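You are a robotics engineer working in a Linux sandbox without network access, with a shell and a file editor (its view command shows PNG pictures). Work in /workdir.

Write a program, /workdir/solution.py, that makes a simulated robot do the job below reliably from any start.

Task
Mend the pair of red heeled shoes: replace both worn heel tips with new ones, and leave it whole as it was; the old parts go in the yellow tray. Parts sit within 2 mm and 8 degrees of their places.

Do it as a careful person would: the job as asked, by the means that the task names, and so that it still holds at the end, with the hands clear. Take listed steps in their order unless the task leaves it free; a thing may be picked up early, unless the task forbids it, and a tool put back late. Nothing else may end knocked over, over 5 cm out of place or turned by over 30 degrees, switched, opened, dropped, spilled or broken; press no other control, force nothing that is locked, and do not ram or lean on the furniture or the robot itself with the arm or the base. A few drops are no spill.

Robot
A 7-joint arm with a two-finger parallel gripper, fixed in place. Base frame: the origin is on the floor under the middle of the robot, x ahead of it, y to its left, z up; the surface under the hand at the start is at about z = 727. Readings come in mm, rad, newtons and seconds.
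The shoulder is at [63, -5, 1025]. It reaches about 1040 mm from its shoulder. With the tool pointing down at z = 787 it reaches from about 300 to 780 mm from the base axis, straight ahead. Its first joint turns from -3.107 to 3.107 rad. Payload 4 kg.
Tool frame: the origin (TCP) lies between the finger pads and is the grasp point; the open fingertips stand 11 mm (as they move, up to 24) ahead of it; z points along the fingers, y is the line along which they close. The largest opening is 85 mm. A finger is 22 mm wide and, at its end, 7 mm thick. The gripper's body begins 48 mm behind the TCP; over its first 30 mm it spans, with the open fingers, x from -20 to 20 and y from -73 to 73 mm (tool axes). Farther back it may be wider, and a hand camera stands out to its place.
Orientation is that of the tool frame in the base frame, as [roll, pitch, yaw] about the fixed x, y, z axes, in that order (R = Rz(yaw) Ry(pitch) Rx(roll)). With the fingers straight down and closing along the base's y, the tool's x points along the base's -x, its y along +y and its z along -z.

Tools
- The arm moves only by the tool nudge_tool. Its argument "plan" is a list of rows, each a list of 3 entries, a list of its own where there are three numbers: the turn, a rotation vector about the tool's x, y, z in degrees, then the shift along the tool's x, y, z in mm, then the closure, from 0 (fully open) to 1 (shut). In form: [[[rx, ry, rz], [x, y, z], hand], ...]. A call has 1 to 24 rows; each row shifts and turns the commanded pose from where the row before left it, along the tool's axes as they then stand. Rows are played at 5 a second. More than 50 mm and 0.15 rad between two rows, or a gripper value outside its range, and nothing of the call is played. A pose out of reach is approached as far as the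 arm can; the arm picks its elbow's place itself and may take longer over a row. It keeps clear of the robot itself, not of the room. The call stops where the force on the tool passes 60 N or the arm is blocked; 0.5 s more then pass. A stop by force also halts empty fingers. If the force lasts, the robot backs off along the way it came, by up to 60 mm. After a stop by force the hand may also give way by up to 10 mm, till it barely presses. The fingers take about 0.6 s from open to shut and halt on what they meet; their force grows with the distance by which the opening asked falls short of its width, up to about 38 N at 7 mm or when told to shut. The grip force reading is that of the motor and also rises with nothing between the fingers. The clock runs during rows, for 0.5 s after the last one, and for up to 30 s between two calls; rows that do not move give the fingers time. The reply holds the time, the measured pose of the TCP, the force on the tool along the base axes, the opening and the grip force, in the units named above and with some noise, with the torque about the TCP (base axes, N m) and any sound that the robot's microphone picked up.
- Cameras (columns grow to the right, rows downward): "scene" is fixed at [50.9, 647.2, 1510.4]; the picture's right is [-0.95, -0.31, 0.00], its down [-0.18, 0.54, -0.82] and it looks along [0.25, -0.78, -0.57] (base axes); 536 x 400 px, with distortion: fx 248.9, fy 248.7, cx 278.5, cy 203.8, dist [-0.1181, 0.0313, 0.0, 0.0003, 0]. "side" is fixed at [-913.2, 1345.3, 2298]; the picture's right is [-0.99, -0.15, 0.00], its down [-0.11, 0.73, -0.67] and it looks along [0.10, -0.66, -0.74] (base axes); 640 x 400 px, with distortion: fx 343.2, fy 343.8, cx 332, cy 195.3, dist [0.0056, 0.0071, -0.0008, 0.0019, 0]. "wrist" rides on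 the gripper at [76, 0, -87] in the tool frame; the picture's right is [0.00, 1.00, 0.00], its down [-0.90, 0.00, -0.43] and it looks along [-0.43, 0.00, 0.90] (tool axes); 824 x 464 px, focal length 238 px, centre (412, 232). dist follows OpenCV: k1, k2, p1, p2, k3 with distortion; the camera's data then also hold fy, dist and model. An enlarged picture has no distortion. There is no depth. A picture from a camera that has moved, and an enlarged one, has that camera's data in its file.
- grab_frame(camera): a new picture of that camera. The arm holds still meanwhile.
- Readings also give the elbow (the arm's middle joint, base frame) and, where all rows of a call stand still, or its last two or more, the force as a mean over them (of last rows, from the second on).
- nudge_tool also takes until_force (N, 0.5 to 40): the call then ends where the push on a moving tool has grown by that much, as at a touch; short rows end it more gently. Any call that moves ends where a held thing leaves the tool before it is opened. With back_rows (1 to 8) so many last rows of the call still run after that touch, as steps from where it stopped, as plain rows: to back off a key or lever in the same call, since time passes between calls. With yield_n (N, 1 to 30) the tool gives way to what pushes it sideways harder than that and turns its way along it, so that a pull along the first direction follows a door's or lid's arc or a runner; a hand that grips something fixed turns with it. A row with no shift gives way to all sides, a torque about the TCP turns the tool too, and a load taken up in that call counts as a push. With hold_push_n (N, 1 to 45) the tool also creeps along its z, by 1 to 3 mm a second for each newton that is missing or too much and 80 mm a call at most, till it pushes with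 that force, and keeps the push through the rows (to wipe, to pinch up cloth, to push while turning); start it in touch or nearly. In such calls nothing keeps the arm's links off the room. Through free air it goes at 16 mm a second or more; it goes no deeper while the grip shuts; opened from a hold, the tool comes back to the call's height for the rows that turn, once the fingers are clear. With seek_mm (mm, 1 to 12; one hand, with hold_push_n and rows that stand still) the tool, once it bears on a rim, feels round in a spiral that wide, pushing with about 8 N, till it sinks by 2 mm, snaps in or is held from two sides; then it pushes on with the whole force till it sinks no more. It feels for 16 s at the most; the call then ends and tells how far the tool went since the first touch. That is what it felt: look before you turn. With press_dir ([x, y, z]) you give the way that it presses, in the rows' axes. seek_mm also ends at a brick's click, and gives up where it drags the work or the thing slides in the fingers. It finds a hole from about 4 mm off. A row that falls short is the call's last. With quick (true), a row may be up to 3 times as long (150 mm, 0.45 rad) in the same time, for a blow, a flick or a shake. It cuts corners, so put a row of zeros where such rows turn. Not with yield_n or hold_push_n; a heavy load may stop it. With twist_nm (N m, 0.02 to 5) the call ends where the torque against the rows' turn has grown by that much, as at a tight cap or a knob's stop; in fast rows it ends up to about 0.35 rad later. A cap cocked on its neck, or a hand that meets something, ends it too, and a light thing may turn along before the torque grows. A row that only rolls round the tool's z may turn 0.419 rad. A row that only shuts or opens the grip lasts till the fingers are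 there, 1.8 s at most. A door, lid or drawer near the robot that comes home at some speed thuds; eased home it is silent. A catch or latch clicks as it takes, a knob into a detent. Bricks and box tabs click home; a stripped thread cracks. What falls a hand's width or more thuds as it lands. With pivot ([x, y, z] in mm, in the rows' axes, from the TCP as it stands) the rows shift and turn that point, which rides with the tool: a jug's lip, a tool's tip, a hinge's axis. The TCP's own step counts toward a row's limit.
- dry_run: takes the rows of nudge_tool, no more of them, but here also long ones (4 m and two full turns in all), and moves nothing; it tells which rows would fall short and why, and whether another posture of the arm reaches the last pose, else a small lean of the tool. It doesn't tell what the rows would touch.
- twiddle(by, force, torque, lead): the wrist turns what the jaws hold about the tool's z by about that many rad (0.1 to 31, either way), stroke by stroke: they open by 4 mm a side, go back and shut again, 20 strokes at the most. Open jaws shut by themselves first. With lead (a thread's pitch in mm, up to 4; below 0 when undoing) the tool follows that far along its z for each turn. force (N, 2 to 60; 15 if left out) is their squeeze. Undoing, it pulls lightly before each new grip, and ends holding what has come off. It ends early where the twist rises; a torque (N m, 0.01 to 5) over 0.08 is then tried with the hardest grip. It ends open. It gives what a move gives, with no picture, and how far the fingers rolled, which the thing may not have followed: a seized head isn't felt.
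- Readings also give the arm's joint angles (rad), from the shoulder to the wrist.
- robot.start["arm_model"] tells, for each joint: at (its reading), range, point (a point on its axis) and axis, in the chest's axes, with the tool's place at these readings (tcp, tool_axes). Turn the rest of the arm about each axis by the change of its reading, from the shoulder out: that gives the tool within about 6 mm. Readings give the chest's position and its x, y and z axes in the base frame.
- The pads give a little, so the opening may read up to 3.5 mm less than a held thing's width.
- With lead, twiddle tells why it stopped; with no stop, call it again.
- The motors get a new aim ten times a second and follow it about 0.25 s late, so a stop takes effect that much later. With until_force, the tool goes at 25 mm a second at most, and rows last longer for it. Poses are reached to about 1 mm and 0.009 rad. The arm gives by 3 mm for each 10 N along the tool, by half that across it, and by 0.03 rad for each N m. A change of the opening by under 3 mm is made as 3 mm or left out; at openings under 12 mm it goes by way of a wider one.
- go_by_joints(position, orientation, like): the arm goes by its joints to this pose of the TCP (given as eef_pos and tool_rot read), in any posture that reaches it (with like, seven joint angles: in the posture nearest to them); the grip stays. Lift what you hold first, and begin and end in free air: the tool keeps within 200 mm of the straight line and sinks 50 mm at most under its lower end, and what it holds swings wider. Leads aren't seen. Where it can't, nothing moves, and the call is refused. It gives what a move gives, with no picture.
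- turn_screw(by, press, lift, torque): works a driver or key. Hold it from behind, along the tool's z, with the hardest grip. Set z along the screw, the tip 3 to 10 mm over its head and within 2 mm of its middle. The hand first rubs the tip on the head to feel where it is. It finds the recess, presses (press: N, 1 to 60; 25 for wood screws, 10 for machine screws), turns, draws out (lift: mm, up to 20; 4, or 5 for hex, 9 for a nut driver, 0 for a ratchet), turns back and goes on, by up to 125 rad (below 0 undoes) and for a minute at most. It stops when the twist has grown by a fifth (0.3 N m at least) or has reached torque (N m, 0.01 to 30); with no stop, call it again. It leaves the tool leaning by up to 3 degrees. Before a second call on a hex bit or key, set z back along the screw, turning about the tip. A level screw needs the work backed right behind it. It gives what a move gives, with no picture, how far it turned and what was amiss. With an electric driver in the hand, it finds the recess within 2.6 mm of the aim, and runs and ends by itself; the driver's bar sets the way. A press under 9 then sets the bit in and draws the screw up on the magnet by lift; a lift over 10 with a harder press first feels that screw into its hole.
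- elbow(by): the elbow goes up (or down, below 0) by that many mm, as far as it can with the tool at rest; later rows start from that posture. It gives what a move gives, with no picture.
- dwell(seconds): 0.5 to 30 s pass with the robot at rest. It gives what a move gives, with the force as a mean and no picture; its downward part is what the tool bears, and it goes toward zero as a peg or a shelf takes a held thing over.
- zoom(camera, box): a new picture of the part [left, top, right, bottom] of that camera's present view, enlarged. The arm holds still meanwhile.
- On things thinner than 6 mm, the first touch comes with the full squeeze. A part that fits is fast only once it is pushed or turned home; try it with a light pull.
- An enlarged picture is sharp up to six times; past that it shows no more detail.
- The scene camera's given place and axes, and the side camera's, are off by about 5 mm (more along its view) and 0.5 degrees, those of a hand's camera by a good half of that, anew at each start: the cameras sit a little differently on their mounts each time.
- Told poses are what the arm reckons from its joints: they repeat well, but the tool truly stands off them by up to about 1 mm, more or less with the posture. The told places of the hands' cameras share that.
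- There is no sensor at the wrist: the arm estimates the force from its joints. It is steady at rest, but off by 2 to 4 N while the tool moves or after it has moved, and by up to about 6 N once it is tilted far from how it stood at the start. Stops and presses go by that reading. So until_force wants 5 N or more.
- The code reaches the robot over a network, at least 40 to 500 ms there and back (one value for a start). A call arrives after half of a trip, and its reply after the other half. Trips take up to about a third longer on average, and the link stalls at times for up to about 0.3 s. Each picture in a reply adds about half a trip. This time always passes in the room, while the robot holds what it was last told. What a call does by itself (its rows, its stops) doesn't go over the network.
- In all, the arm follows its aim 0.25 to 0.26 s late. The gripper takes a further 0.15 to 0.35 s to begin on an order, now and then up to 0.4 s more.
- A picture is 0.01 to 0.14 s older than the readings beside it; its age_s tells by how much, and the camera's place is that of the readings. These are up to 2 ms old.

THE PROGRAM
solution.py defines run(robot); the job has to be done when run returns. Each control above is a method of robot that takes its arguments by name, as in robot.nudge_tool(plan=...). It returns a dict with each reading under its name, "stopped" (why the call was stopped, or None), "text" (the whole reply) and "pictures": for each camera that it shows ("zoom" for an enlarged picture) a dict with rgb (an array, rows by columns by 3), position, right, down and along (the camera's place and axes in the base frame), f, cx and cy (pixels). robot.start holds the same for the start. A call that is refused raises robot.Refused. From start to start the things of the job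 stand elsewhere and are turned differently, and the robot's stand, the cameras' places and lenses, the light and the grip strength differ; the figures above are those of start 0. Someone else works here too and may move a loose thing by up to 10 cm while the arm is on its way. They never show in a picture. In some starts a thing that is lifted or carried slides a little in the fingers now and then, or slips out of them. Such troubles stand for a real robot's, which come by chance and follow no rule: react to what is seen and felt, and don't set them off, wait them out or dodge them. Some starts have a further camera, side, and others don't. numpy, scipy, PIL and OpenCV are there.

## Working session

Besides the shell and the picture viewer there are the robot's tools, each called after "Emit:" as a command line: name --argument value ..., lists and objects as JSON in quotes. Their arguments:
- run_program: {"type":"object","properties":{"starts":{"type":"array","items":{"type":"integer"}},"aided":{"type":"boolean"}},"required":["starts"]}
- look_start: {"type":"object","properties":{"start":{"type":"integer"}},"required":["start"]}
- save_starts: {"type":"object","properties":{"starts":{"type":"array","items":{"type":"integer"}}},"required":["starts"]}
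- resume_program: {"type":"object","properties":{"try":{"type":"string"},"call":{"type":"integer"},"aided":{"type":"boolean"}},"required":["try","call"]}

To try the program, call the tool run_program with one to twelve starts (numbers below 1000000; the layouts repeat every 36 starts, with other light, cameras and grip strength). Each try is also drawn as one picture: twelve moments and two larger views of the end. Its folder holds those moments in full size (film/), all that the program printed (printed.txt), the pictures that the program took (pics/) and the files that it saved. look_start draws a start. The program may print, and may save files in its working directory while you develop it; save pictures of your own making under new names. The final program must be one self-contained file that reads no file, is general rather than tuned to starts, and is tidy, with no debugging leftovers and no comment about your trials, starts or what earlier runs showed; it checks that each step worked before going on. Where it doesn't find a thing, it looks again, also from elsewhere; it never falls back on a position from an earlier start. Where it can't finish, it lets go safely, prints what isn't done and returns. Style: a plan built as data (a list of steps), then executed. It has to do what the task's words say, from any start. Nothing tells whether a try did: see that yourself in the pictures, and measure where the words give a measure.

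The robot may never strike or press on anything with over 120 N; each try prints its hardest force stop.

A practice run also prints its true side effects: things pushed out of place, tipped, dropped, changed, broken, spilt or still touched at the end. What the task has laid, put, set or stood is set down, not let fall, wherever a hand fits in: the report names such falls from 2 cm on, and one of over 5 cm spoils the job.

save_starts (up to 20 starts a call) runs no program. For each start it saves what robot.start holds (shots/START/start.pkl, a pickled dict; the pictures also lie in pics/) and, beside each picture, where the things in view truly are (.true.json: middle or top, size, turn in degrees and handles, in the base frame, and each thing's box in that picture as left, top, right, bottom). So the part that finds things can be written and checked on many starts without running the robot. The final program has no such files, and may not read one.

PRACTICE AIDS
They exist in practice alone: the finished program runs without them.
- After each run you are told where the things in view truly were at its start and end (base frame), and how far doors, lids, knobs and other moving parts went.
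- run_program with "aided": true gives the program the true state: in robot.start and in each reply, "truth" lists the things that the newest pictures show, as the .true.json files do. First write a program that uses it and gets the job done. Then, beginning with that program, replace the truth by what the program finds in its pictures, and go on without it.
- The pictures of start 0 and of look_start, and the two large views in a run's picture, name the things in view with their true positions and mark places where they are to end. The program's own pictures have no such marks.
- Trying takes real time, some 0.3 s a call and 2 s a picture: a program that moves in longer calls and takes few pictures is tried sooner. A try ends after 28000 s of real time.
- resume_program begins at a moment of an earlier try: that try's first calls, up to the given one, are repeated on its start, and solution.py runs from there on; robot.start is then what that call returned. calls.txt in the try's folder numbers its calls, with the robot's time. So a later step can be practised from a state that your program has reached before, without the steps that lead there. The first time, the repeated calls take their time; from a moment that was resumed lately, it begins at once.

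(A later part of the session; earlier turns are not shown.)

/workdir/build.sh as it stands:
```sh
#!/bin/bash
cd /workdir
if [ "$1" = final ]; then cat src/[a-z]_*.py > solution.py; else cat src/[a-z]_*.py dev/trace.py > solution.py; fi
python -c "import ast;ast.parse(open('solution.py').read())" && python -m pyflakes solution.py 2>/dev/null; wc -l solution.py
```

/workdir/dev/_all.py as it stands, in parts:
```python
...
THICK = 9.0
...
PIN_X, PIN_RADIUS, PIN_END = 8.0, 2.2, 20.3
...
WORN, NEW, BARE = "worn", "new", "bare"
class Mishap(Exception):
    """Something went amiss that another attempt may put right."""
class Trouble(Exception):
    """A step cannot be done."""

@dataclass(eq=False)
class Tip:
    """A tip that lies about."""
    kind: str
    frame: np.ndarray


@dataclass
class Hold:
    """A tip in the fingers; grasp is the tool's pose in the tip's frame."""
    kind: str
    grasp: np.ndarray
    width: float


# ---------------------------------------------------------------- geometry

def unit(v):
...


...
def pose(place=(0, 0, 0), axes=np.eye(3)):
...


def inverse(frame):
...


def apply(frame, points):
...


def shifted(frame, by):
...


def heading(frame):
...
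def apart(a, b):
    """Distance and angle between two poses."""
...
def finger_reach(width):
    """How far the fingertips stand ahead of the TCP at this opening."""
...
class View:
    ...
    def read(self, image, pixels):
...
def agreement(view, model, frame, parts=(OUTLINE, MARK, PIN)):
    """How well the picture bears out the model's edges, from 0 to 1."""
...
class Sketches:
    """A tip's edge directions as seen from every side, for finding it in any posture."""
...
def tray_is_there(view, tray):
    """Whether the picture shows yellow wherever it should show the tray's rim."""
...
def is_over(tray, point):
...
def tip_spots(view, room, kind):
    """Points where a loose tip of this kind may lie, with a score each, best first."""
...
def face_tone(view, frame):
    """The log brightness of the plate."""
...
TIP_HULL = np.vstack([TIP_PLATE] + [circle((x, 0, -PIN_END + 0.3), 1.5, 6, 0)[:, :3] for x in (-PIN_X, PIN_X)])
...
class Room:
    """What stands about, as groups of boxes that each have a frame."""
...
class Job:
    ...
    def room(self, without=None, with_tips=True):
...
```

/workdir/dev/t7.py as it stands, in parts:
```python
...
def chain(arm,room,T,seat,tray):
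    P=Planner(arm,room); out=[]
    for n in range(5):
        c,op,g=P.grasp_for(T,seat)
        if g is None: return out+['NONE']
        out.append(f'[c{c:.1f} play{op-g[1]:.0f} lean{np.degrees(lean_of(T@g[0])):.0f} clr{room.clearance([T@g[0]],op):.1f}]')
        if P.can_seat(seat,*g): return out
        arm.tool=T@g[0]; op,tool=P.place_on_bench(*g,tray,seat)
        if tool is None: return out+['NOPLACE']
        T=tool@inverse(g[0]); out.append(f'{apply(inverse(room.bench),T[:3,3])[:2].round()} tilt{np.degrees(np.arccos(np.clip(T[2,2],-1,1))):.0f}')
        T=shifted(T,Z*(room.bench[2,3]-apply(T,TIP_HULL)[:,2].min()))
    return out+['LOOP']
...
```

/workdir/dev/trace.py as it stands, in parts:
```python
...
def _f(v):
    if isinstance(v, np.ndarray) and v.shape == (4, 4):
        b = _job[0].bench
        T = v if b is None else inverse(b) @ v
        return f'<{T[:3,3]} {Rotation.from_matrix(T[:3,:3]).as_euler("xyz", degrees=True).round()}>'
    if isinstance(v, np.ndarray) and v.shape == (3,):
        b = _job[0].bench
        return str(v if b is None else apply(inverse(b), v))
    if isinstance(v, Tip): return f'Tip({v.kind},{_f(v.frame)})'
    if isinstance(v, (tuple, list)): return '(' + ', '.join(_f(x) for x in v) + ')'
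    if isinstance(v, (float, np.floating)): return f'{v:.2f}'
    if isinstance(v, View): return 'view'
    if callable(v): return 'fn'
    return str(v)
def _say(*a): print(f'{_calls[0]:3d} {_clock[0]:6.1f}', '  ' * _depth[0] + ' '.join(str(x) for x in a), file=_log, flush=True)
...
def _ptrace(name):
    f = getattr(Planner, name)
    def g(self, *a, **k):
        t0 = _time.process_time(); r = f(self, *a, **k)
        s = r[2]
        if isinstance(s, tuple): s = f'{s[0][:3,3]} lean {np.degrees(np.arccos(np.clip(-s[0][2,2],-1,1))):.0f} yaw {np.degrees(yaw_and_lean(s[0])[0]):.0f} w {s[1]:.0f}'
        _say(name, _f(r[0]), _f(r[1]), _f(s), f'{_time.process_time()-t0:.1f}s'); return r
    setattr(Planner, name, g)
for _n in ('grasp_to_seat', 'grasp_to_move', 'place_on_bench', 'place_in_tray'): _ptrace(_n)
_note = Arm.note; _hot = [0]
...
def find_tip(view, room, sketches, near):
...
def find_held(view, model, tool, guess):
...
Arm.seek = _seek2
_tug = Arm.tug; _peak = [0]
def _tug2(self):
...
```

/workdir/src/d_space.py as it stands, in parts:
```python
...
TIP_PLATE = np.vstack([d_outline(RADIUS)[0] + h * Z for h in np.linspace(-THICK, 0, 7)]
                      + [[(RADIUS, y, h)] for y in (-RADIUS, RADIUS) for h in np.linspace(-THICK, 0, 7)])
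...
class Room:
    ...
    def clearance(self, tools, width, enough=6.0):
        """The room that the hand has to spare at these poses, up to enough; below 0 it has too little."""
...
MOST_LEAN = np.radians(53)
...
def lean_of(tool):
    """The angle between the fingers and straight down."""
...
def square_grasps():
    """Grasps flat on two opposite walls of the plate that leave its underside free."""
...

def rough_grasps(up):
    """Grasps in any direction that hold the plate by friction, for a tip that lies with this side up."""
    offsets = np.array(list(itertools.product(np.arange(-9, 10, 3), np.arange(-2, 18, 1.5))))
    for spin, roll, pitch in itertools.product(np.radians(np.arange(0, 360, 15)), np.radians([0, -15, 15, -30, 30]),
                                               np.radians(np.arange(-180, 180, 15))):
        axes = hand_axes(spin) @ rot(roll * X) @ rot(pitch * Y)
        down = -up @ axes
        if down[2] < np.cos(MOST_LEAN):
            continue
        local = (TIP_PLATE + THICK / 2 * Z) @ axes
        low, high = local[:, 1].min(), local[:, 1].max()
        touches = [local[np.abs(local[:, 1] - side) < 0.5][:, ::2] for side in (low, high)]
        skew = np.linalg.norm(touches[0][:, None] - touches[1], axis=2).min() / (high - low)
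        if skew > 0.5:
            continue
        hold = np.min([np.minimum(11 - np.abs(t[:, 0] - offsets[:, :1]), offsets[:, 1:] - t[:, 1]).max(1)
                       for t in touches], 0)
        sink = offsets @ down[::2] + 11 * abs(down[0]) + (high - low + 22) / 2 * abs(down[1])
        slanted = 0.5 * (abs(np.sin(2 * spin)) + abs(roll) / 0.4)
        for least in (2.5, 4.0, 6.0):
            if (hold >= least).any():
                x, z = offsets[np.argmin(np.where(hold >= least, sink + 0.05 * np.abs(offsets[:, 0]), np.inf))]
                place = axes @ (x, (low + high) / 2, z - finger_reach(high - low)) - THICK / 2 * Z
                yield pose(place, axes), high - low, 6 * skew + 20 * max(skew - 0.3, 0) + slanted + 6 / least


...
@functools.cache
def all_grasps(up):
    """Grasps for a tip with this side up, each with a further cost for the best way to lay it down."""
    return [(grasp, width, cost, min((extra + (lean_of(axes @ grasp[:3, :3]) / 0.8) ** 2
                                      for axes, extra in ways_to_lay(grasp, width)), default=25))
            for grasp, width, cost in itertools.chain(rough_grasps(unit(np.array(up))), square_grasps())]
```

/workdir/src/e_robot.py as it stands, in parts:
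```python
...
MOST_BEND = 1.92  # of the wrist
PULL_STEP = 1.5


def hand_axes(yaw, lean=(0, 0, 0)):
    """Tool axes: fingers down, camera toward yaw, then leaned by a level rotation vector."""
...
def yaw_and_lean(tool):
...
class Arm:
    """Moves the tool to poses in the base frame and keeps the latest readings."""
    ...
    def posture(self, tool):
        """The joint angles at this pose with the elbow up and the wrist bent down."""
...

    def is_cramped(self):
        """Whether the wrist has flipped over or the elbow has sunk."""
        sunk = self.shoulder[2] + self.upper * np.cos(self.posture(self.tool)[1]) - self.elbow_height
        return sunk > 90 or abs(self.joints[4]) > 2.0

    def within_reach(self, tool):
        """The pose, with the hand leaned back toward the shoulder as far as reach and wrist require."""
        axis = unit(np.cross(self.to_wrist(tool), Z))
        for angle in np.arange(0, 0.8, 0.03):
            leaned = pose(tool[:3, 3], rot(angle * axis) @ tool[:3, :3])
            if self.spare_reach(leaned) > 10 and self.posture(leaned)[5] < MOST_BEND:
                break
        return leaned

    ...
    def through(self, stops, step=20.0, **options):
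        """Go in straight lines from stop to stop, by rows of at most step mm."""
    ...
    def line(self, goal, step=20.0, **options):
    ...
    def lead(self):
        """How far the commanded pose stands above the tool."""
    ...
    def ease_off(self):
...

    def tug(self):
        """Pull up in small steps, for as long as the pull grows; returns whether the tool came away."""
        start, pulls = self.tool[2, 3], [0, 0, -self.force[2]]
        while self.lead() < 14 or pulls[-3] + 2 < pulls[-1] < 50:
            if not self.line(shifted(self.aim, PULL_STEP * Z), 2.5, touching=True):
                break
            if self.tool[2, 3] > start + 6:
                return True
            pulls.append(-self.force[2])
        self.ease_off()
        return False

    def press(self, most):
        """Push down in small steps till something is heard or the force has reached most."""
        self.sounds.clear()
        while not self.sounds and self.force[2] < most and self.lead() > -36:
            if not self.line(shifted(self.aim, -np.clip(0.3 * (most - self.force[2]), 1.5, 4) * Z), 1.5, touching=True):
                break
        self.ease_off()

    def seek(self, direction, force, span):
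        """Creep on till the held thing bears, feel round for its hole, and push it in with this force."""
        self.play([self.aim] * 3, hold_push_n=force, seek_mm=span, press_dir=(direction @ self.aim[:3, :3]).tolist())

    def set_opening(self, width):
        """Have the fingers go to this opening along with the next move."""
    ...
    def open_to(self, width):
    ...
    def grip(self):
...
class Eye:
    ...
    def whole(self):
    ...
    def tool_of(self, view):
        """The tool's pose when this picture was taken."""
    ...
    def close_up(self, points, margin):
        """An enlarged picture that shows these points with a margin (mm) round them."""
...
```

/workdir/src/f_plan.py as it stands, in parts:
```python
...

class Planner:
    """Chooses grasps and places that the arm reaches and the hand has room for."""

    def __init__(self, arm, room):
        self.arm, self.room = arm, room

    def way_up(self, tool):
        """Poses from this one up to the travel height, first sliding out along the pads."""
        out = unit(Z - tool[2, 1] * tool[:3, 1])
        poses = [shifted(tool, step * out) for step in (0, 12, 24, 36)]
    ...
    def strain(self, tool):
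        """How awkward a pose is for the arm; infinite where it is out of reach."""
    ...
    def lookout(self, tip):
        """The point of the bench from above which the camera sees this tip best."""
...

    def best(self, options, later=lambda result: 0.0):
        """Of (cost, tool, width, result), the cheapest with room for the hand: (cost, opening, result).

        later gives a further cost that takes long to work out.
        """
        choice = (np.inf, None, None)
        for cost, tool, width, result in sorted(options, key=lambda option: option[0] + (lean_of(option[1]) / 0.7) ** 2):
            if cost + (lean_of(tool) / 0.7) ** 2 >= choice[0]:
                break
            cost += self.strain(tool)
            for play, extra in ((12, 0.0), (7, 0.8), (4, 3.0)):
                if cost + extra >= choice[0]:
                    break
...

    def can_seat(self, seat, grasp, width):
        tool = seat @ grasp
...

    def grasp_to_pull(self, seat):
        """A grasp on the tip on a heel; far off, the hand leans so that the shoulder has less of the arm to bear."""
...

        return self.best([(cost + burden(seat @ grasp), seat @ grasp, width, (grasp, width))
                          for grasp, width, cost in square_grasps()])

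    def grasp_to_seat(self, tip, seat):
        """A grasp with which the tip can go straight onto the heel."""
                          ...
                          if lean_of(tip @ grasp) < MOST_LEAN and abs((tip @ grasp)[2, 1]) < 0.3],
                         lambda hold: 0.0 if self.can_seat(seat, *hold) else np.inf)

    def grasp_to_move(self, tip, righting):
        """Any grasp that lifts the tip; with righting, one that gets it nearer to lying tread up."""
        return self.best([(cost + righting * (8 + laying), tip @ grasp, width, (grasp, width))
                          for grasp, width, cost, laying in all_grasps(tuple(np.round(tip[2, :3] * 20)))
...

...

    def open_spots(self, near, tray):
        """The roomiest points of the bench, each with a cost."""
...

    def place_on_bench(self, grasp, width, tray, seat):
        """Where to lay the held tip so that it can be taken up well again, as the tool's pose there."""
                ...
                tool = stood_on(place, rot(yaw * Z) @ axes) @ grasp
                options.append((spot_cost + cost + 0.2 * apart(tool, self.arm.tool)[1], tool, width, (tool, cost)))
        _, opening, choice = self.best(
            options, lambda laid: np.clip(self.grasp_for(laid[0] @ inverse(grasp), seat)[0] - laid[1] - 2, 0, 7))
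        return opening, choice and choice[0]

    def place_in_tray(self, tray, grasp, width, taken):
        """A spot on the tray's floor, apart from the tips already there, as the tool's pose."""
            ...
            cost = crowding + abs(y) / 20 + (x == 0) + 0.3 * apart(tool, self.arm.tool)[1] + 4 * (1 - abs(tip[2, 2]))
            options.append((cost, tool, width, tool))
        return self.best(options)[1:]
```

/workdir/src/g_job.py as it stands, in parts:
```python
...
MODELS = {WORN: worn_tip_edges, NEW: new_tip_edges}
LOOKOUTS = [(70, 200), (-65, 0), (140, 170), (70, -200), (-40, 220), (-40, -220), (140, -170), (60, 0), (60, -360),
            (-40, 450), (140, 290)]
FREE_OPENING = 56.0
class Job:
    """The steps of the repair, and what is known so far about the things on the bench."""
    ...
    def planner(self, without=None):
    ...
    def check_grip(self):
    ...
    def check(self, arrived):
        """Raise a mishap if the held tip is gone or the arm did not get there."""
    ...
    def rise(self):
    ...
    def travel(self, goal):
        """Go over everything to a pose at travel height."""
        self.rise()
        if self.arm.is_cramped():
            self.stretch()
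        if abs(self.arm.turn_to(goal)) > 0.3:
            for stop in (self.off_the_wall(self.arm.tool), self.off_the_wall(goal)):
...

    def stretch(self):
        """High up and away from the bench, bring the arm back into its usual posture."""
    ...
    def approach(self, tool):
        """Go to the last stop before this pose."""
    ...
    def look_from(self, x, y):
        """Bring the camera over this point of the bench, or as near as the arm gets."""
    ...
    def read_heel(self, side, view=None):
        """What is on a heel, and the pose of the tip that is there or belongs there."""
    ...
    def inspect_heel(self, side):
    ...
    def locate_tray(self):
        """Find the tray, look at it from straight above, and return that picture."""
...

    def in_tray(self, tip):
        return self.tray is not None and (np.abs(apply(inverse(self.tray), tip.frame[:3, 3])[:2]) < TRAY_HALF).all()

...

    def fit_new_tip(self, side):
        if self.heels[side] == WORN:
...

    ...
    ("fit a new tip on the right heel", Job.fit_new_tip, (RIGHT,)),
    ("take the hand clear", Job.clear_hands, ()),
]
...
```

View /workdir/v/a.png

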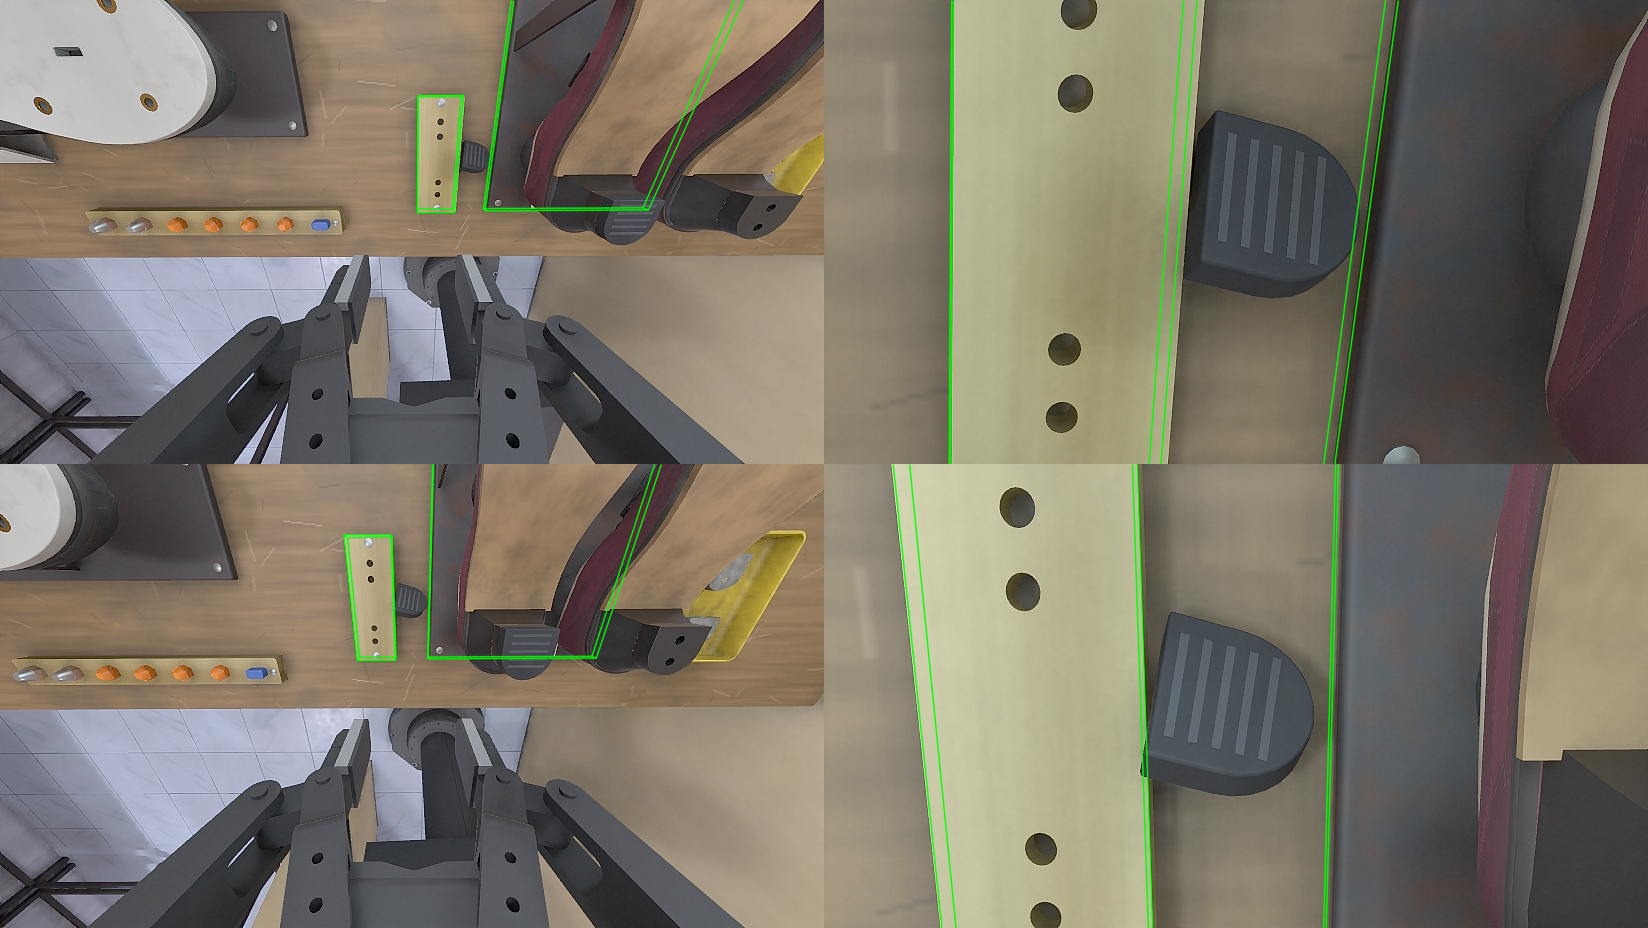

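```bash
cd /workdir && python - <<'E'
p='src/d_space.py'; s=open(p).read()
s=s.replace('''def rough_grasps(up):
    """Grasps in any direction that hold the plate by friction, for a tip that lies with this side up."""
    offsets = np.array(list(itertools.product(np.arange(-9, 10, 3), np.arange(-2, 18, 1.5))))
    for spin, roll, pitch in itertools.product(np.radians(np.arange(0, 360, 15)), np.radians([0, -15, 15, -30, 30]),
                                               np.radians(np.arange(-180, 180, 15))):
''','''def rough_grasps(up, step):
    """Grasps in any direction, step degrees apart, that hold the plate by friction, for a tip with this side up."""
    offsets = np.array(list(itertools.product(np.arange(-9, 10, 3), np.arange(-2, 18, 1.0))))
    lanes = [np.abs(offsets[:, 0] - x) < 4 for x in (-6, 0, 6)] if step < 15 else [True]
    for spin, roll, pitch in np.radians(list(itertools.product(np.arange(0, 360, step), np.arange(-30, 31, step),
                                                               np.arange(-180, 180, step)))):
''')
s=s.replace('''        for least in (2.5, 4.0, 6.0):
            if (hold >= least).any():
                x, z = offsets[np.argmin(np.where(hold >= least, sink + 0.05 * np.abs(offsets[:, 0]), np.inf))]
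''','''        for least, lane in itertools.product((2.5, 4.0, 6.0), lanes):
            firm = (hold >= least) & lane
            if firm.any():
                x, z = offsets[np.argmin(np.where(firm, sink + 0.05 * np.abs(offsets[:, 0]), np.inf))]
''')
s=s.replace("def all_grasps(up):","def all_grasps(up, step):").replace("rough_grasps(unit(np.array(up)))","rough_grasps(unit(np.array(up)), step)")
open(p,'w').write(s)
p='src/f_plan.py'; s=open(p).read()
a=s.index('    def grasp_to_move('); b=s.index('    def open_spots(')
s=s[:a]+'''    def grasp_to_move(self, tip, righting, step):
        """Any grasp that lifts the tip; with righting, one that gets it nearer to lying tread up."""
        return self.best([(cost + righting * (8 + laying), tip @ grasp, width, (grasp, width))
                          for grasp, width, cost, laying in all_grasps(tuple(np.round(tip[2, :3] * 20)), step)
                          if lean_of(tip @ grasp) < MOST_LEAN])

    def grasp_for(self, tip, seat, thorough=True):
        """The next grasp for a tip that is bound for this seat, or for the tray if there is none."""
        choice = NO_CHOICE if seat is None else self.grasp_to_seat(tip, seat)
        if choice.cost > 10:
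            choice = min(choice, self.grasp_to_move(tip, seat is not None, 15))
        if thorough and choice.cost > (6 if seat is None else 14):
            choice = min(choice, self.grasp_to_move(tip, seat is not None, 7.5))
        return choice

'''+s[b:]
a=s.index('    def best('); b=s.index('    def can_seat(')
s=s[:a]+'''    def best(self, options, later=lambda tool, note: 0.0):
        """Of (cost, tool, width, note), the cheapest with room for the hand; later adds a cost that is slow to work out."""
        choice = NO_CHOICE
        for cost, tool, width, note in sorted(options, key=lambda option: option[0] + (lean_of(option[1]) / 0.7) ** 2):
            if cost + (lean_of(tool) / 0.7) ** 2 >= choice.cost:
                break
            cost += self.strain(tool)
            for play, extra in ((12, 0.0), (7, 0.8), (4, 3.0)):
                if cost + extra >= choice.cost:
                    break
                spare = self.room.clearance([tool], width + play)
                if spare >= 0:
                    spare = self.room.clearance(self.way_up(tool)[1:], width + play, spare)
                total = cost + extra + 3 * (1 - spare / 6) ** 2
                if spare >= 0 and total < choice.cost:
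                    choice = min(choice, Choice(total + later(tool, note), tool, width + play))
        return choice

'''+s[b:]
s=s.replace('''class Planner:
''','''@dataclass(eq=False)
class Choice:
    """A pose for the tool to grip or let go in, with the opening of the fingers round the tip."""
    cost: float
    tool: np.ndarray = None
    opening: float = None

    def __lt__(self, other):
        return self.cost < other.cost


NO_CHOICE = Choice(np.inf)


class Planner:
''')
s=s.replace('''seat @ grasp, width, (grasp, width))
                          for grasp, width, cost in square_grasps()])''','''seat @ grasp, width, None) for grasp, width, cost in square_grasps()])''')
s=s.replace("lambda hold: 0.0 if","lambda tool, hold: 0.0 if")
s=s.replace("righting * (8 + laying), tip @ grasp, width, (grasp, width))","righting * (8 + laying), tip @ grasp, width, None)")
s=s.replace('''tool, width, (tool, cost)))
        _, opening, choice = self.best(
            options, lambda laid: np.clip(self.grasp_for(laid[0] @ inverse(grasp), seat)[0] - laid[1] - 2, 0, 7))
        return opening, choice and choice[0]
''','''tool, width, cost))

        def retaking(tool, expected):
            return np.clip(self.grasp_for(tool @ inverse(grasp), seat, False).cost - expected - 2, 0, 7)

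        return self.best(options, retaking)
''')
s=s.replace('''options.append((cost, tool, width, tool))
        return self.best(options)[1:]''','''options.append((cost, tool, width, None))
        return self.best(options)''')
open(p,'w').write(s)
p='dev/t7.py'; s=open(p).read()
s=s.replace('''        c,op,g=P.grasp_for(T,seat)
        if g is None: return out+['NONE']
''','''        ch=P.grasp_for(T,seat)
        if ch.tool is None: return out+['NONE']
        c,op=ch.cost,ch.opening; G=inverse(T)@ch.tool; g=(G,np.ptp(apply(inverse(G),TIP_PLATE)[:,1]))
''').replace("op,tool=P.place_on_bench(*g,tray,seat)","tool=P.place_on_bench(*g,tray,seat).tool")
open(p,'w').write(s)
E
cd dev; python t7.py real > /tmp/a.txt & python t7.py tilt > /tmp/b.txt; wait; cat /tmp/a.txt; echo; cat /tmp/b.txt
```

```text
1 [ 26. 132.  17.] yaw 180 [c10.2 play12 lean23 clr5.4] [  0. 237.] tilt35 [c0.7 play12 lean30 clr6.0] 0.8s
3 [-72.  34.  20.] yaw 40 [c6.4 play12 lean25 clr3.9] 0.1s
8 [ 29. 122.  18.] yaw -117 [c14.6 play12 lean21 clr0.7] [-33. 245.] tilt35 [c1.4 play12 lean20 clr6.0] 15.0s
11 [-60. -31.  20.] yaw -161 [c11.0 play12 lean20 clr6.0] [  0. 240.] tilt0 [c0.1 play12 lean5 clr6.0] 1.1s
12 [-64.  -5.  17.] yaw -140 [c11.6 play12 lean14 clr3.9] [-59. 245.] tilt35 [c0.7 play12 lean30 clr6.0] 11.5s
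17 [176. 151.  20.] yaw -93 [c14.0 play12 lean30 clr3.3] [ -3. 243.] tilt0 [c0.0 play12 lean0 clr6.0] 20.0s
21 [ 28. 127.  18.] yaw 75 [c15.6 play12 lean24 clr1.9] [-27. 240.] tilt35 [c1.4 play12 lean20 clr6.0] 5.9s
22 [178. 140.  20.] yaw 168 [c16.4 play12 lean45 clr4.7] [-60. 244.] tilt0 [c0.0 play12 lean0 clr6.0] 15.9s
22 [-61.  50.  17.] yaw 63 [c5.1 play12 lean30 clr3.9] 0.0s
23 [ 54. 123.  17.] yaw -47 [c13.2 play12 lean30 clr1.3] [-60. 244.] tilt0 [c0.0 play12 lean0 clr6.0] 1.1s
25 [-61.  92.  17.] yaw -28 [c12.1 play12 lean22 clr4.2] [-64. 240.] tilt35 [c1.1 play12 lean20 clr6.0] 0.5s
26 [125. 125.  20.] yaw 43 [c10.6 play12 lean30 clr5.1] 0.2s
27 [106. 191.  17.] yaw 141 [c5.8 play12 lean12 clr1.3] 0.0s
28 [145. 135.  20.] yaw -35 [c12.0 play12 lean30 clr3.5] 0.5s
30 [133. 130.  17.] yaw -129 [c8.0 play12 lean45 clr0.7] 0.0s
31 [-13. 125.  17.] yaw 131 [c13.0 play12 lean14 clr1.7] [-32. 238.] tilt35 [c1.7 play12 lean15 clr6.0] 0.6s
32 [144. 261.  20.] yaw 14 [c10.6 play12 lean30 clr6.0] 0.2s
35 [-61. -66.  17.] yaw -25 [c16.7 play7 lean16 clr0.7] [ -65. -328.] tilt35 [c1.1 play12 lean20 clr6.0] 10.1s
35 [ 60. 220.  20.] yaw 118 [c9.8 play12 lean15 clr6.0] 0.1s

0 [168. 221.  17.] yaw -2 [c13.6 play12 lean20 clr2.4] [120. 237.] tilt35 [c0.8 play12 lean25 clr6.0] 1.4s
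2 [185. 206.  17.] yaw -25 [c16.2 play12 lean27 clr0.6] [ -3. 238.] tilt35 [c1.1 play12 lean20 clr6.0] 16.3s
5 [-65. 182.  17.] yaw -10 [c11.0 play12 lean14 clr5.0] [-65. 237.] tilt35 [c1.2 play12 lean20 clr6.0] 0.4s
5 [-96.  -1.  17.] yaw 2 [c10.7 play12 lean15 clr5.8] [-63. 238.] tilt35 [c0.7 play12 lean30 clr6.0] 0.3s
8 [ -6. 126.  17.] yaw -11 [c10.2 play12 lean25 clr5.9] [-65. 237.] tilt35 [c1.1 play12 lean20 clr6.0] 0.3s
9 [-93.  46.  17.] yaw 108 [c8.7 play12 lean0 clr1.8] 0.0s
10 [-77. -83.  17.] yaw 67 [c6.9 play12 lean0 clr1.1] 0.0s
10 [-61. 129.  17.] yaw 36 [c11.5 play12 lean14 clr2.5] [-61. 235.] tilt35 [c0.7 play12 lean30 clr6.0] 0.4s
11 [-84. -56.  17.] yaw 151 [c11.2 play12 lean15 clr3.2] [ -56. -331.] tilt35 [c0.7 play12 lean30 clr6.0] 0.4s
12 [-89.  18.  17.] yaw 157 [c10.8 play12 lean14 clr4.2] [-56. 239.] tilt35 [c1.3 play12 lean20 clr4.6] 0.3s
12 [-53. 121.  17.] yaw -73 [c6.2 play12 lean30 clr1.7] 0.1s
13 [175. 199.  17.] yaw 136 [c13.9 play12 lean23 clr2.4] [  2. 237.] tilt35 [c0.8 play12 lean25 clr6.0] 0.6s
13 [117. 302.  17.] yaw -129 [c14.4 play12 lean30 clr1.9] [-32. 243.] tilt35 [c2.2 play12 lean15 clr6.0] 7.3s
15 [123. 179.  17.] yaw 155 [c6.1 play7 lean0 clr4.7] 0.0s
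16 [156. 139.  17.] yaw 177 [c11.5 play12 lean38 clr3.1] 0.2s
18 [-59. 125.  17.] yaw -59 [c6.5 play12 lean35 clr1.5] 0.1s
19 [ 85. 284.  17.] yaw 64 [c13.9 play12 lean27 clr2.4] [ 25. 242.] tilt35 [c1.1 play12 lean20 clr6.0] 5.4s
20 [-71.  80.  17.] yaw 45 [c10.2 play12 lean25 clr6.0] [-61. 236.] tilt35 [c0.7 play12 lean30 clr6.0] 0.3s
22 [162. 216.  17.] yaw 44 [c11.4 play12 lean15 clr3.3] [-35. 238.] tilt35 [c0.8 play12 lean25 clr6.0] 0.6s
23 [126. 173.  17.] yaw 36 [c5.5 play12 lean0 clr3.3] 0.0s
23 [-60. 207.  17.] yaw -60 [c10.6 play12 lean17 clr4.7] 0.1s
24 [ 68. 286.  17.] yaw -159 [c10.5 play12 lean25 clr6.0] [ 29. 236.] tilt35 [c1.7 play12 lean20 clr6.0] 0.3s
26 [142. 148.  17.] yaw -83 [c13.1 play12 lean24 clr3.1] 0.4s
26 [162. 226.  17.] yaw 55 [c11.9 play12 lean23 clr4.4] [  3. 240.] tilt35 [c0.8 play12 lean25 clr6.0] 0.4s
27 [155. 204.  17.] yaw 173 [c10.7 play12 lean14 clr4.6] [  0. 243.] tilt35 [c1.3 play12 lean25 clr6.0] 0.2s
28 [-97.  95.  17.] yaw 67 [c6.4 play12 lean0 clr6.0] 0.0s
28 [167. 223.  17.] yaw 91 [c11.6 play12 lean25 clr6.0] [  4. 240.] tilt35 [c2.6 play12 lean10 clr6.0] 0.4s
29 [179. 277.  17.] yaw 10 NONE 8.3s
29 [ 32. 219.  17.] yaw -55 [c11.0 play12 lean14 clr5.4] [ -5. 242.] tilt35 [c1.3 play12 lean20 clr6.0] 0.4s
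30 [116. 186.  17.] yaw 34 [c11.5 play12 lean16 clr5.6] [  3. 240.] tilt35 [c0.8 play12 lean25 clr6.0] 0.5s
31 [-69. 100.  17.] yaw 29 [c9.6 play12 lean10 clr6.0] [-58. 238.] tilt35 [c0.7 play12 lean30 clr6.0] 0.3s
31 [187. 142.  17.] yaw 118 [c18.5 play12 lean43 clr1.5] [  2. 237.] tilt35 [c1.6 play12 lean20 clr3.8] 6.4s
32 [ 82. 287.  17.] yaw -55 [c5.1 play7 lean25 clr0.4] 0.1s
32 [-65.  26.  17.] yaw 151 [c13.9 play12 lean16 clr3.5] [-55. 242.] tilt35 [c1.7 play12 lean30 clr6.0] 9.1s
33 [136. 286.  17.] yaw 116 [c11.7 play12 lean30 clr5.7] [ -2. 235.] tilt35 [c0.7 play12 lean30 clr6.0] 0.3s
33 [-58. 209.  17.] yaw -39 [c10.6 play12 lean17 clr4.7] 0.1s
35 [116. 276.  17.] yaw 158 [c10.8 play12 lean25 clr6.0] [-28. 245.] tilt35 [c1.3 play12 lean25 clr6.0] 0.4s
```

```bash
cd /workdir && python - <<'E'
p='src/e_robot.py'; s=open(p).read()
a=s.index('    def tug('); b=s.index('    def press(')
s=s[:a]+'''    def tug(self):
        """Pull up harder step by step, to some 45 N; returns whether the tool came away."""
        free = self.tool[2, 3] + PIN_END - THICK
        while self.lead() < 25 and self.line(shifted(self.aim, 4.5 * Z), 2.5, touching=True):
            if self.tool[2, 3] > free:
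                return True
        self.ease_off()
        return False

    def move_elbow(self, by):
        self.note(self.robot.elbow(by=by))
        self.aim = self.tool

'''+s[b:]
s=s.replace('PULL_STEP = 1.5\n','')
open(p,'w').write(s)

p='src/g_job.py'; s=open(p).read()
a=s.index('    def in_tray(');
s=s[:a]+'''    def is_scrapped(self, tip):
        return tip.kind == WORN and is_over(self.tray, tip.frame[:3, 3])

    def examine(self, kind, point, least=0.66):
        """Take a close picture of this point; returns the tip of this kind that lies there, or None."""
        view = self.eye.close_up(point, 42)
        frame = find_tip(view, self.room(with_tips=False), self.sketches[kind], point)
        lowest = apply(frame, TIP_HULL)[:, 2].min() - self.bench[2, 3]
        if agreement(view, MODELS[kind], frame) < least or not -8 < lowest < 32:
            return None
        if (face_tone(view, frame) > self.pale - 0.45) != (kind == WORN):
            return None
        self.loose = [tip for tip in self.loose if apart(tip.frame, frame)[0] > 16] + [Tip(kind, frame)]
        return self.loose[-1]

    def tips_in_view(self, view, kind, least, wanted):
        """Examine the likely spots of one picture in turn, and yield the tips that are found."""
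        seen = []
        for score, point in tip_spots(view, Room(self.bench), kind):
            if score > least and wanted(point) and all(np.linalg.norm(point - other) > 22 for other in seen):
                tip = self.examine(kind, point)
                if tip:
                    seen.append(tip.frame[:3, 3])
                    yield tip

    def search(self, kind):
        """Go over the bench for a tip of this kind that is still to be dealt with, first quickly, then with care."""
        known = [tip.frame[:3, 3] for tip in reversed(self.loose) if tip.kind == kind and not self.is_scrapped(tip)]
        hints = [self.planner().lookout(pose(point)) for point in [self.lost_at] + known if point is not None]
        self.loose = [tip for tip in self.loose if tip.kind != kind or self.is_scrapped(tip)]
        for least, sure in ((0.28, 0.8), (0.14, 0.72)):
            for spot in hints + LOOKOUTS:
                self.look_from(*spot)
                middle = apply(self.bench, (*spot, 0))
                for tip in self.tips_in_view(self.eye.whole(), kind, least, lambda p: np.linalg.norm(p - middle) < 260):
                    if not self.is_scrapped(tip):
                        tip = self.look_closely(tip, sure)
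                        if tip:
                            return tip
        raise Trouble(f"no loose {kind} tip is in sight")

    def look_closely(self, tip, sure):
        """Measure a loose tip, and any next to it, from where nothing hides it."""
        place = apply(tip.frame, Sketches.MIDDLE)
        self.look_from(*self.planner().lookout(tip.frame))
        self.loose.remove(tip)
        for score, point in tip_spots(self.eye.whole(), Room(self.bench), NEW):
            if score > 0.28 and 25 < np.linalg.norm(point - place) < 110:
                self.examine(NEW, point)
        return self.examine(tip.kind, place, sure)

    def measure_held(self):
        """Look how the tip sits in the fingers now."""
        view = self.eye.close_up(apply(self.arm.tool @ inverse(self.held.grasp), Sketches.MIDDLE), 30)
        tool = self.eye.tool_of(view)
        frame, quality = find_held(view, MODELS[self.held.kind], tool, tool @ inverse(self.held.grasp))
        if quality < 0.5:
            return False
        self.held.grasp, self.held.width = inverse(frame) @ tool, self.arm.width
        return True

    def count_in_tray(self, most):
        view = self.locate_tray()
        self.loose = [tip for tip in self.loose if tip.kind != WORN]
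        return len(list(itertools.islice(self.tips_in_view(view, WORN, 0.15, lambda p: is_over(self.tray, p)), most)))

    # -------- handling

    def close_on(self, kind, frame, tool):
        """Move in from the last stop and grip."""
        opening = self.arm.width
        self.check(self.arm.through(self.planner().way_up(tool)[3:1:-1]))
        self.arm.line(tool, 5, until_force=9)
        if apart(self.arm.tool, tool)[0] > 2.5:
            raise Mishap("the fingers met something on the way in")
        self.arm.grip()
        if self.arm.width < 5:
            self.arm.open_to(opening)
            raise Mishap("the fingers closed on nothing")
        self.held = Hold(kind, inverse(frame) @ self.arm.tool, self.arm.width)

    def pick_up(self, tip, seat=None):
        """Grip and lift a loose tip, with a last look at it from just above."""
        for _ in range(3):
            planned, choice = tip.frame, self.planner(tip).grasp_for(tip.frame, seat)
            if choice.tool is None:
                raise Trouble(f"the fingers have no room round the {tip.kind} tip")
            gap, turn = apart(self.arm.tool, choice.tool)
            if gap > 45 or turn > 0.15:
                self.rise()
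                self.arm.set_opening(choice.opening)
                self.approach(choice.tool)
            self.loose.remove(tip)
            self.lost_at = planned[:3, 3]
            tip = self.examine(tip.kind, apply(planned, Sketches.MIDDLE), 0.72)
            if tip is None:
                raise Mishap("the tip is no longer where it lay")
            tool = tip.frame @ inverse(planned) @ choice.tool
            gap, turn = apart(tip.frame, planned)
            if gap < 4 and turn < 0.15 and self.room(tip).clearance([tool], choice.opening) > -0.7:
                break
        else:
            raise Mishap("the tip's pose stays uncertain")
        self.arm.open_to(choice.opening)
        self.close_on(tip.kind, tip.frame, tool)
        self.loose.remove(tip)
        self.lost_at = None
        self.check(self.arm.through(self.planner().way_up(self.arm.tool)[1:4], 8))
        self.measure_held()

    def set_down(self, choice):
        """From the last stop, lower the held tip onto its place, let go and leave."""
        self.check(self.arm.through(self.planner().way_up(choice.tool)[3:1:-1]))
        self.arm.line(shifted(choice.tool, -Z), 5, until_force=8)
        self.check_grip()
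        if apart(self.arm.tool, choice.tool)[0] > 7:
            raise Mishap("the tip met something on the way down")
        self.loose.append(Tip(self.held.kind, self.arm.tool @ inverse(self.held.grasp)))
        self.held = None
        self.arm.open_to(choice.opening)
        self.rise()

    def lay_aside(self, seat=None):
        """Lay the held tip on an open part of the bench, as near to tread up as can be."""
        self.rise()
        self.measure_held()
        choice = self.planner().place_on_bench(self.held.grasp, self.held.width, self.tray, seat)
        if choice.tool is None:
            raise Trouble("there is no room to lay the tip down")
        self.approach(choice.tool)
        self.set_down(choice)

    def pull_off(self, side):
        """Grip the worn tip on a heel and pull it straight up."""
        seat = self.seats[side]
        choice = self.planner(side).grasp_to_pull(seat)
        if choice.tool is None:
            raise Trouble("the heel is out of reach")
        self.arm.set_opening(choice.opening)
        self.approach(choice.tool)
        self.close_on(WORN, seat, choice.tool)
        pulled = self.arm.tug()
        if not pulled and self.arm.width > 5:
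            self.arm.move_elbow(-120)  # with the elbow out, the shoulder has more force to spare
            pulled = self.arm.tug()
        if not pulled or self.arm.width < 5:
            self.held, self.lost_at = None, seat[:3, 3]
            self.arm.open_to(FREE_OPENING)
            self.inspect_heel(side)
            raise Mishap("the worn tip did not come off in the fingers")
        self.heels[side] = BARE

    def put_in_tray(self):
        self.locate_tray()
        self.measure_held()
        taken = [tip.frame for tip in self.loose if is_over(self.tray, tip.frame[:3, 3])]
        choice = self.planner().place_in_tray(self.tray, self.held.grasp, self.held.width, taken)
        if choice.tool is None:
            raise Trouble("the tray is out of reach")
        self.approach(choice.tool)
        if not tray_is_there(self.eye.whole(), self.tray):
            raise Mishap("the tray has been moved")
        self.set_down(choice)

    def take_new_tip(self, seat):
        """Get a new tip into the fingers so that it can go on this seat."""
        for _ in range(6):
            if self.held and self.held.kind == NEW and self.planner().can_seat(seat, self.held.grasp, self.held.width):
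                return
            if self.held:
                self.lay_aside(seat)
            self.pick_up(self.search(NEW), seat)
        raise Mishap("the new tip does not sit right in the fingers")

    def insert(self, side):
        """Put the held tip's pins into the heel's holes, push it home and let go."""
        over = self.seats[side] @ self.held.grasp
        back = unit(over[:3, 0] * (1, 1, 0))
        self.travel(self.planner().way_up(shifted(over, -35 * back))[-1])
        state, seat = self.read_heel(side)
        if state != BARE:
            self.heels[side] = state
            raise Mishap("the heel is not bare")
        if not self.measure_held() or not self.planner().can_seat(seat, self.held.grasp, self.held.width):
            self.lay_aside(seat)
            raise Mishap("the new tip has shifted in the fingers")
        home = seat @ self.held.grasp
        self.check(self.arm.through([shifted(home, 40 * Z), shifted(home, 15 * Z)], 10))
        self.arm.seek(-Z, 40, 4)
        self.check_grip()
        self.note_click(side)
        if side not in self.clicked and self.arm.tool[2, 3] - home[2, 3] > 9.5:
            self.arm.line(shifted(self.arm.tool, 15 * Z), 5)
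            raise Mishap("the pins missed the holes")
        self.held, self.heels[side] = None, NEW
        self.arm.open_to(self.arm.width + 12)
        self.rise()

    def note_click(self, side):
        if any("snap" in sound or "click" in sound for sound in self.arm.sounds):
            self.clicked.add(side)

    def press_home(self, side):
        """Press on the tread with shut fingers."""
        choice = self.planner(side).pose_to_press(self.seats[side])
        if choice.tool is None:
            raise Trouble("the heel is out of reach")
        self.arm.grip()
        self.approach(choice.tool)
        self.arm.line(shifted(choice.tool, -2 * Z), 4, until_force=7)
        self.arm.press(50)
        self.note_click(side)
        self.rise()

    # -------- steps

    def remove_worn_tip(self, side):
        if self.heels[side] == WORN and not self.held:
            self.pull_off(side)
        self.scrap_worn_tips()

    def scrap_worn_tips(self):
        """See to it that every worn tip that is off its heel lies in the tray."""
        due = sum(state != WORN for state in self.heels.values())
        if self.held and self.held.kind == NEW:
            self.lay_aside()
        while self.held or self.count_in_tray(due) < due:
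            if not self.held:
                self.pick_up(self.search(WORN))
            self.put_in_tray()

'''+s[s.index('    def fit_new_tip('):]
s=s.replace('''    ("take the hand clear",''','''    ("see that the worn tips are still in the tray", Job.scrap_worn_tips, ()),
    ("take the hand clear",''')
s=s.replace('''        if self.arm.is_cramped():
            self.stretch()
''','''        if self.arm.elbow_sag() > 80:
            self.arm.move_elbow(self.arm.elbow_sag() - 15)
        if self.arm.elbow_sag() > 80 or self.arm.wrist_is_flipped():
            self.stretch()
''')
open(p,'w').write(s)

p='src/e_robot.py'; s=open(p).read()
a=s.index('    def is_cramped('); b=s.index('    def within_reach(')
s=s[:a]+'''    def elbow_sag(self):
        return float(self.shoulder[2] + self.upper * np.cos(self.posture(self.tool)[1]) - self.elbow_height)

    def wrist_is_flipped(self):
        return abs(self.joints[4]) > 2.0

'''+s[b:]
s=s.replace('''and push it in with this force."""
''','''and push it in with this force."""
        self.sounds.clear()
''')
open(p,'w').write(s)

p='src/f_plan.py'; s=open(p).read()
s=s.replace('''    def grasp_to_seat(''','''    def pose_to_press(self, seat):
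        """A pose in which the shut fingers stand on the tread."""
        place = seat[:3, 3] + finger_reach(0) * Z
        return self.best([(0.0, pose(place, hand_axes(heading(seat) + quarter * np.pi / 2)), 0, None) for quarter in range(4)])

    def grasp_to_seat(''')
open(p,'w').write(s)

p='dev/trace.py'; s=open(p).read()
a=s.index("        s = r[2]\n"); b=s.index("    setattr(Planner, name, g)")
s=s[:a]+'''        if name == 'grasp_for' and len(a) > 2: return r
        g = ''
        if r.tool is not None and name.startswith('grasp'):
            G = inverse(a[0]) @ r.tool; g = f'{G[:3,3]} lean {np.degrees(lean_of(G)):.0f} yaw {np.degrees(yaw_and_lean(G)[0]):.0f}'
        _say(name, _f(r.cost), _f(r.opening), _f(r.tool), g, f'{_time.process_time()-t0:.1f}s'); return r
'''+s[b:]
s=s.replace("('grasp_to_seat', 'grasp_to_move',","('grasp_for', 'grasp_to_pull',")
s=s.replace("    if isinstance(v, View): return 'view'","    if isinstance(v, View): return 'view'\n    if isinstance(v, Choice): return _f(v.tool)")
s=s.replace("_tug = Arm.tug;","_me = Arm.move_elbow\ndef _me2(self, by):\n    _me(self, by); _say('ELBOW', by, self.joints)\nArm.move_elbow = _me2\n_tug = Arm.tug;")
open(p,'w').write(s)
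E
./build.sh
```

```text
1697 solution.py
```

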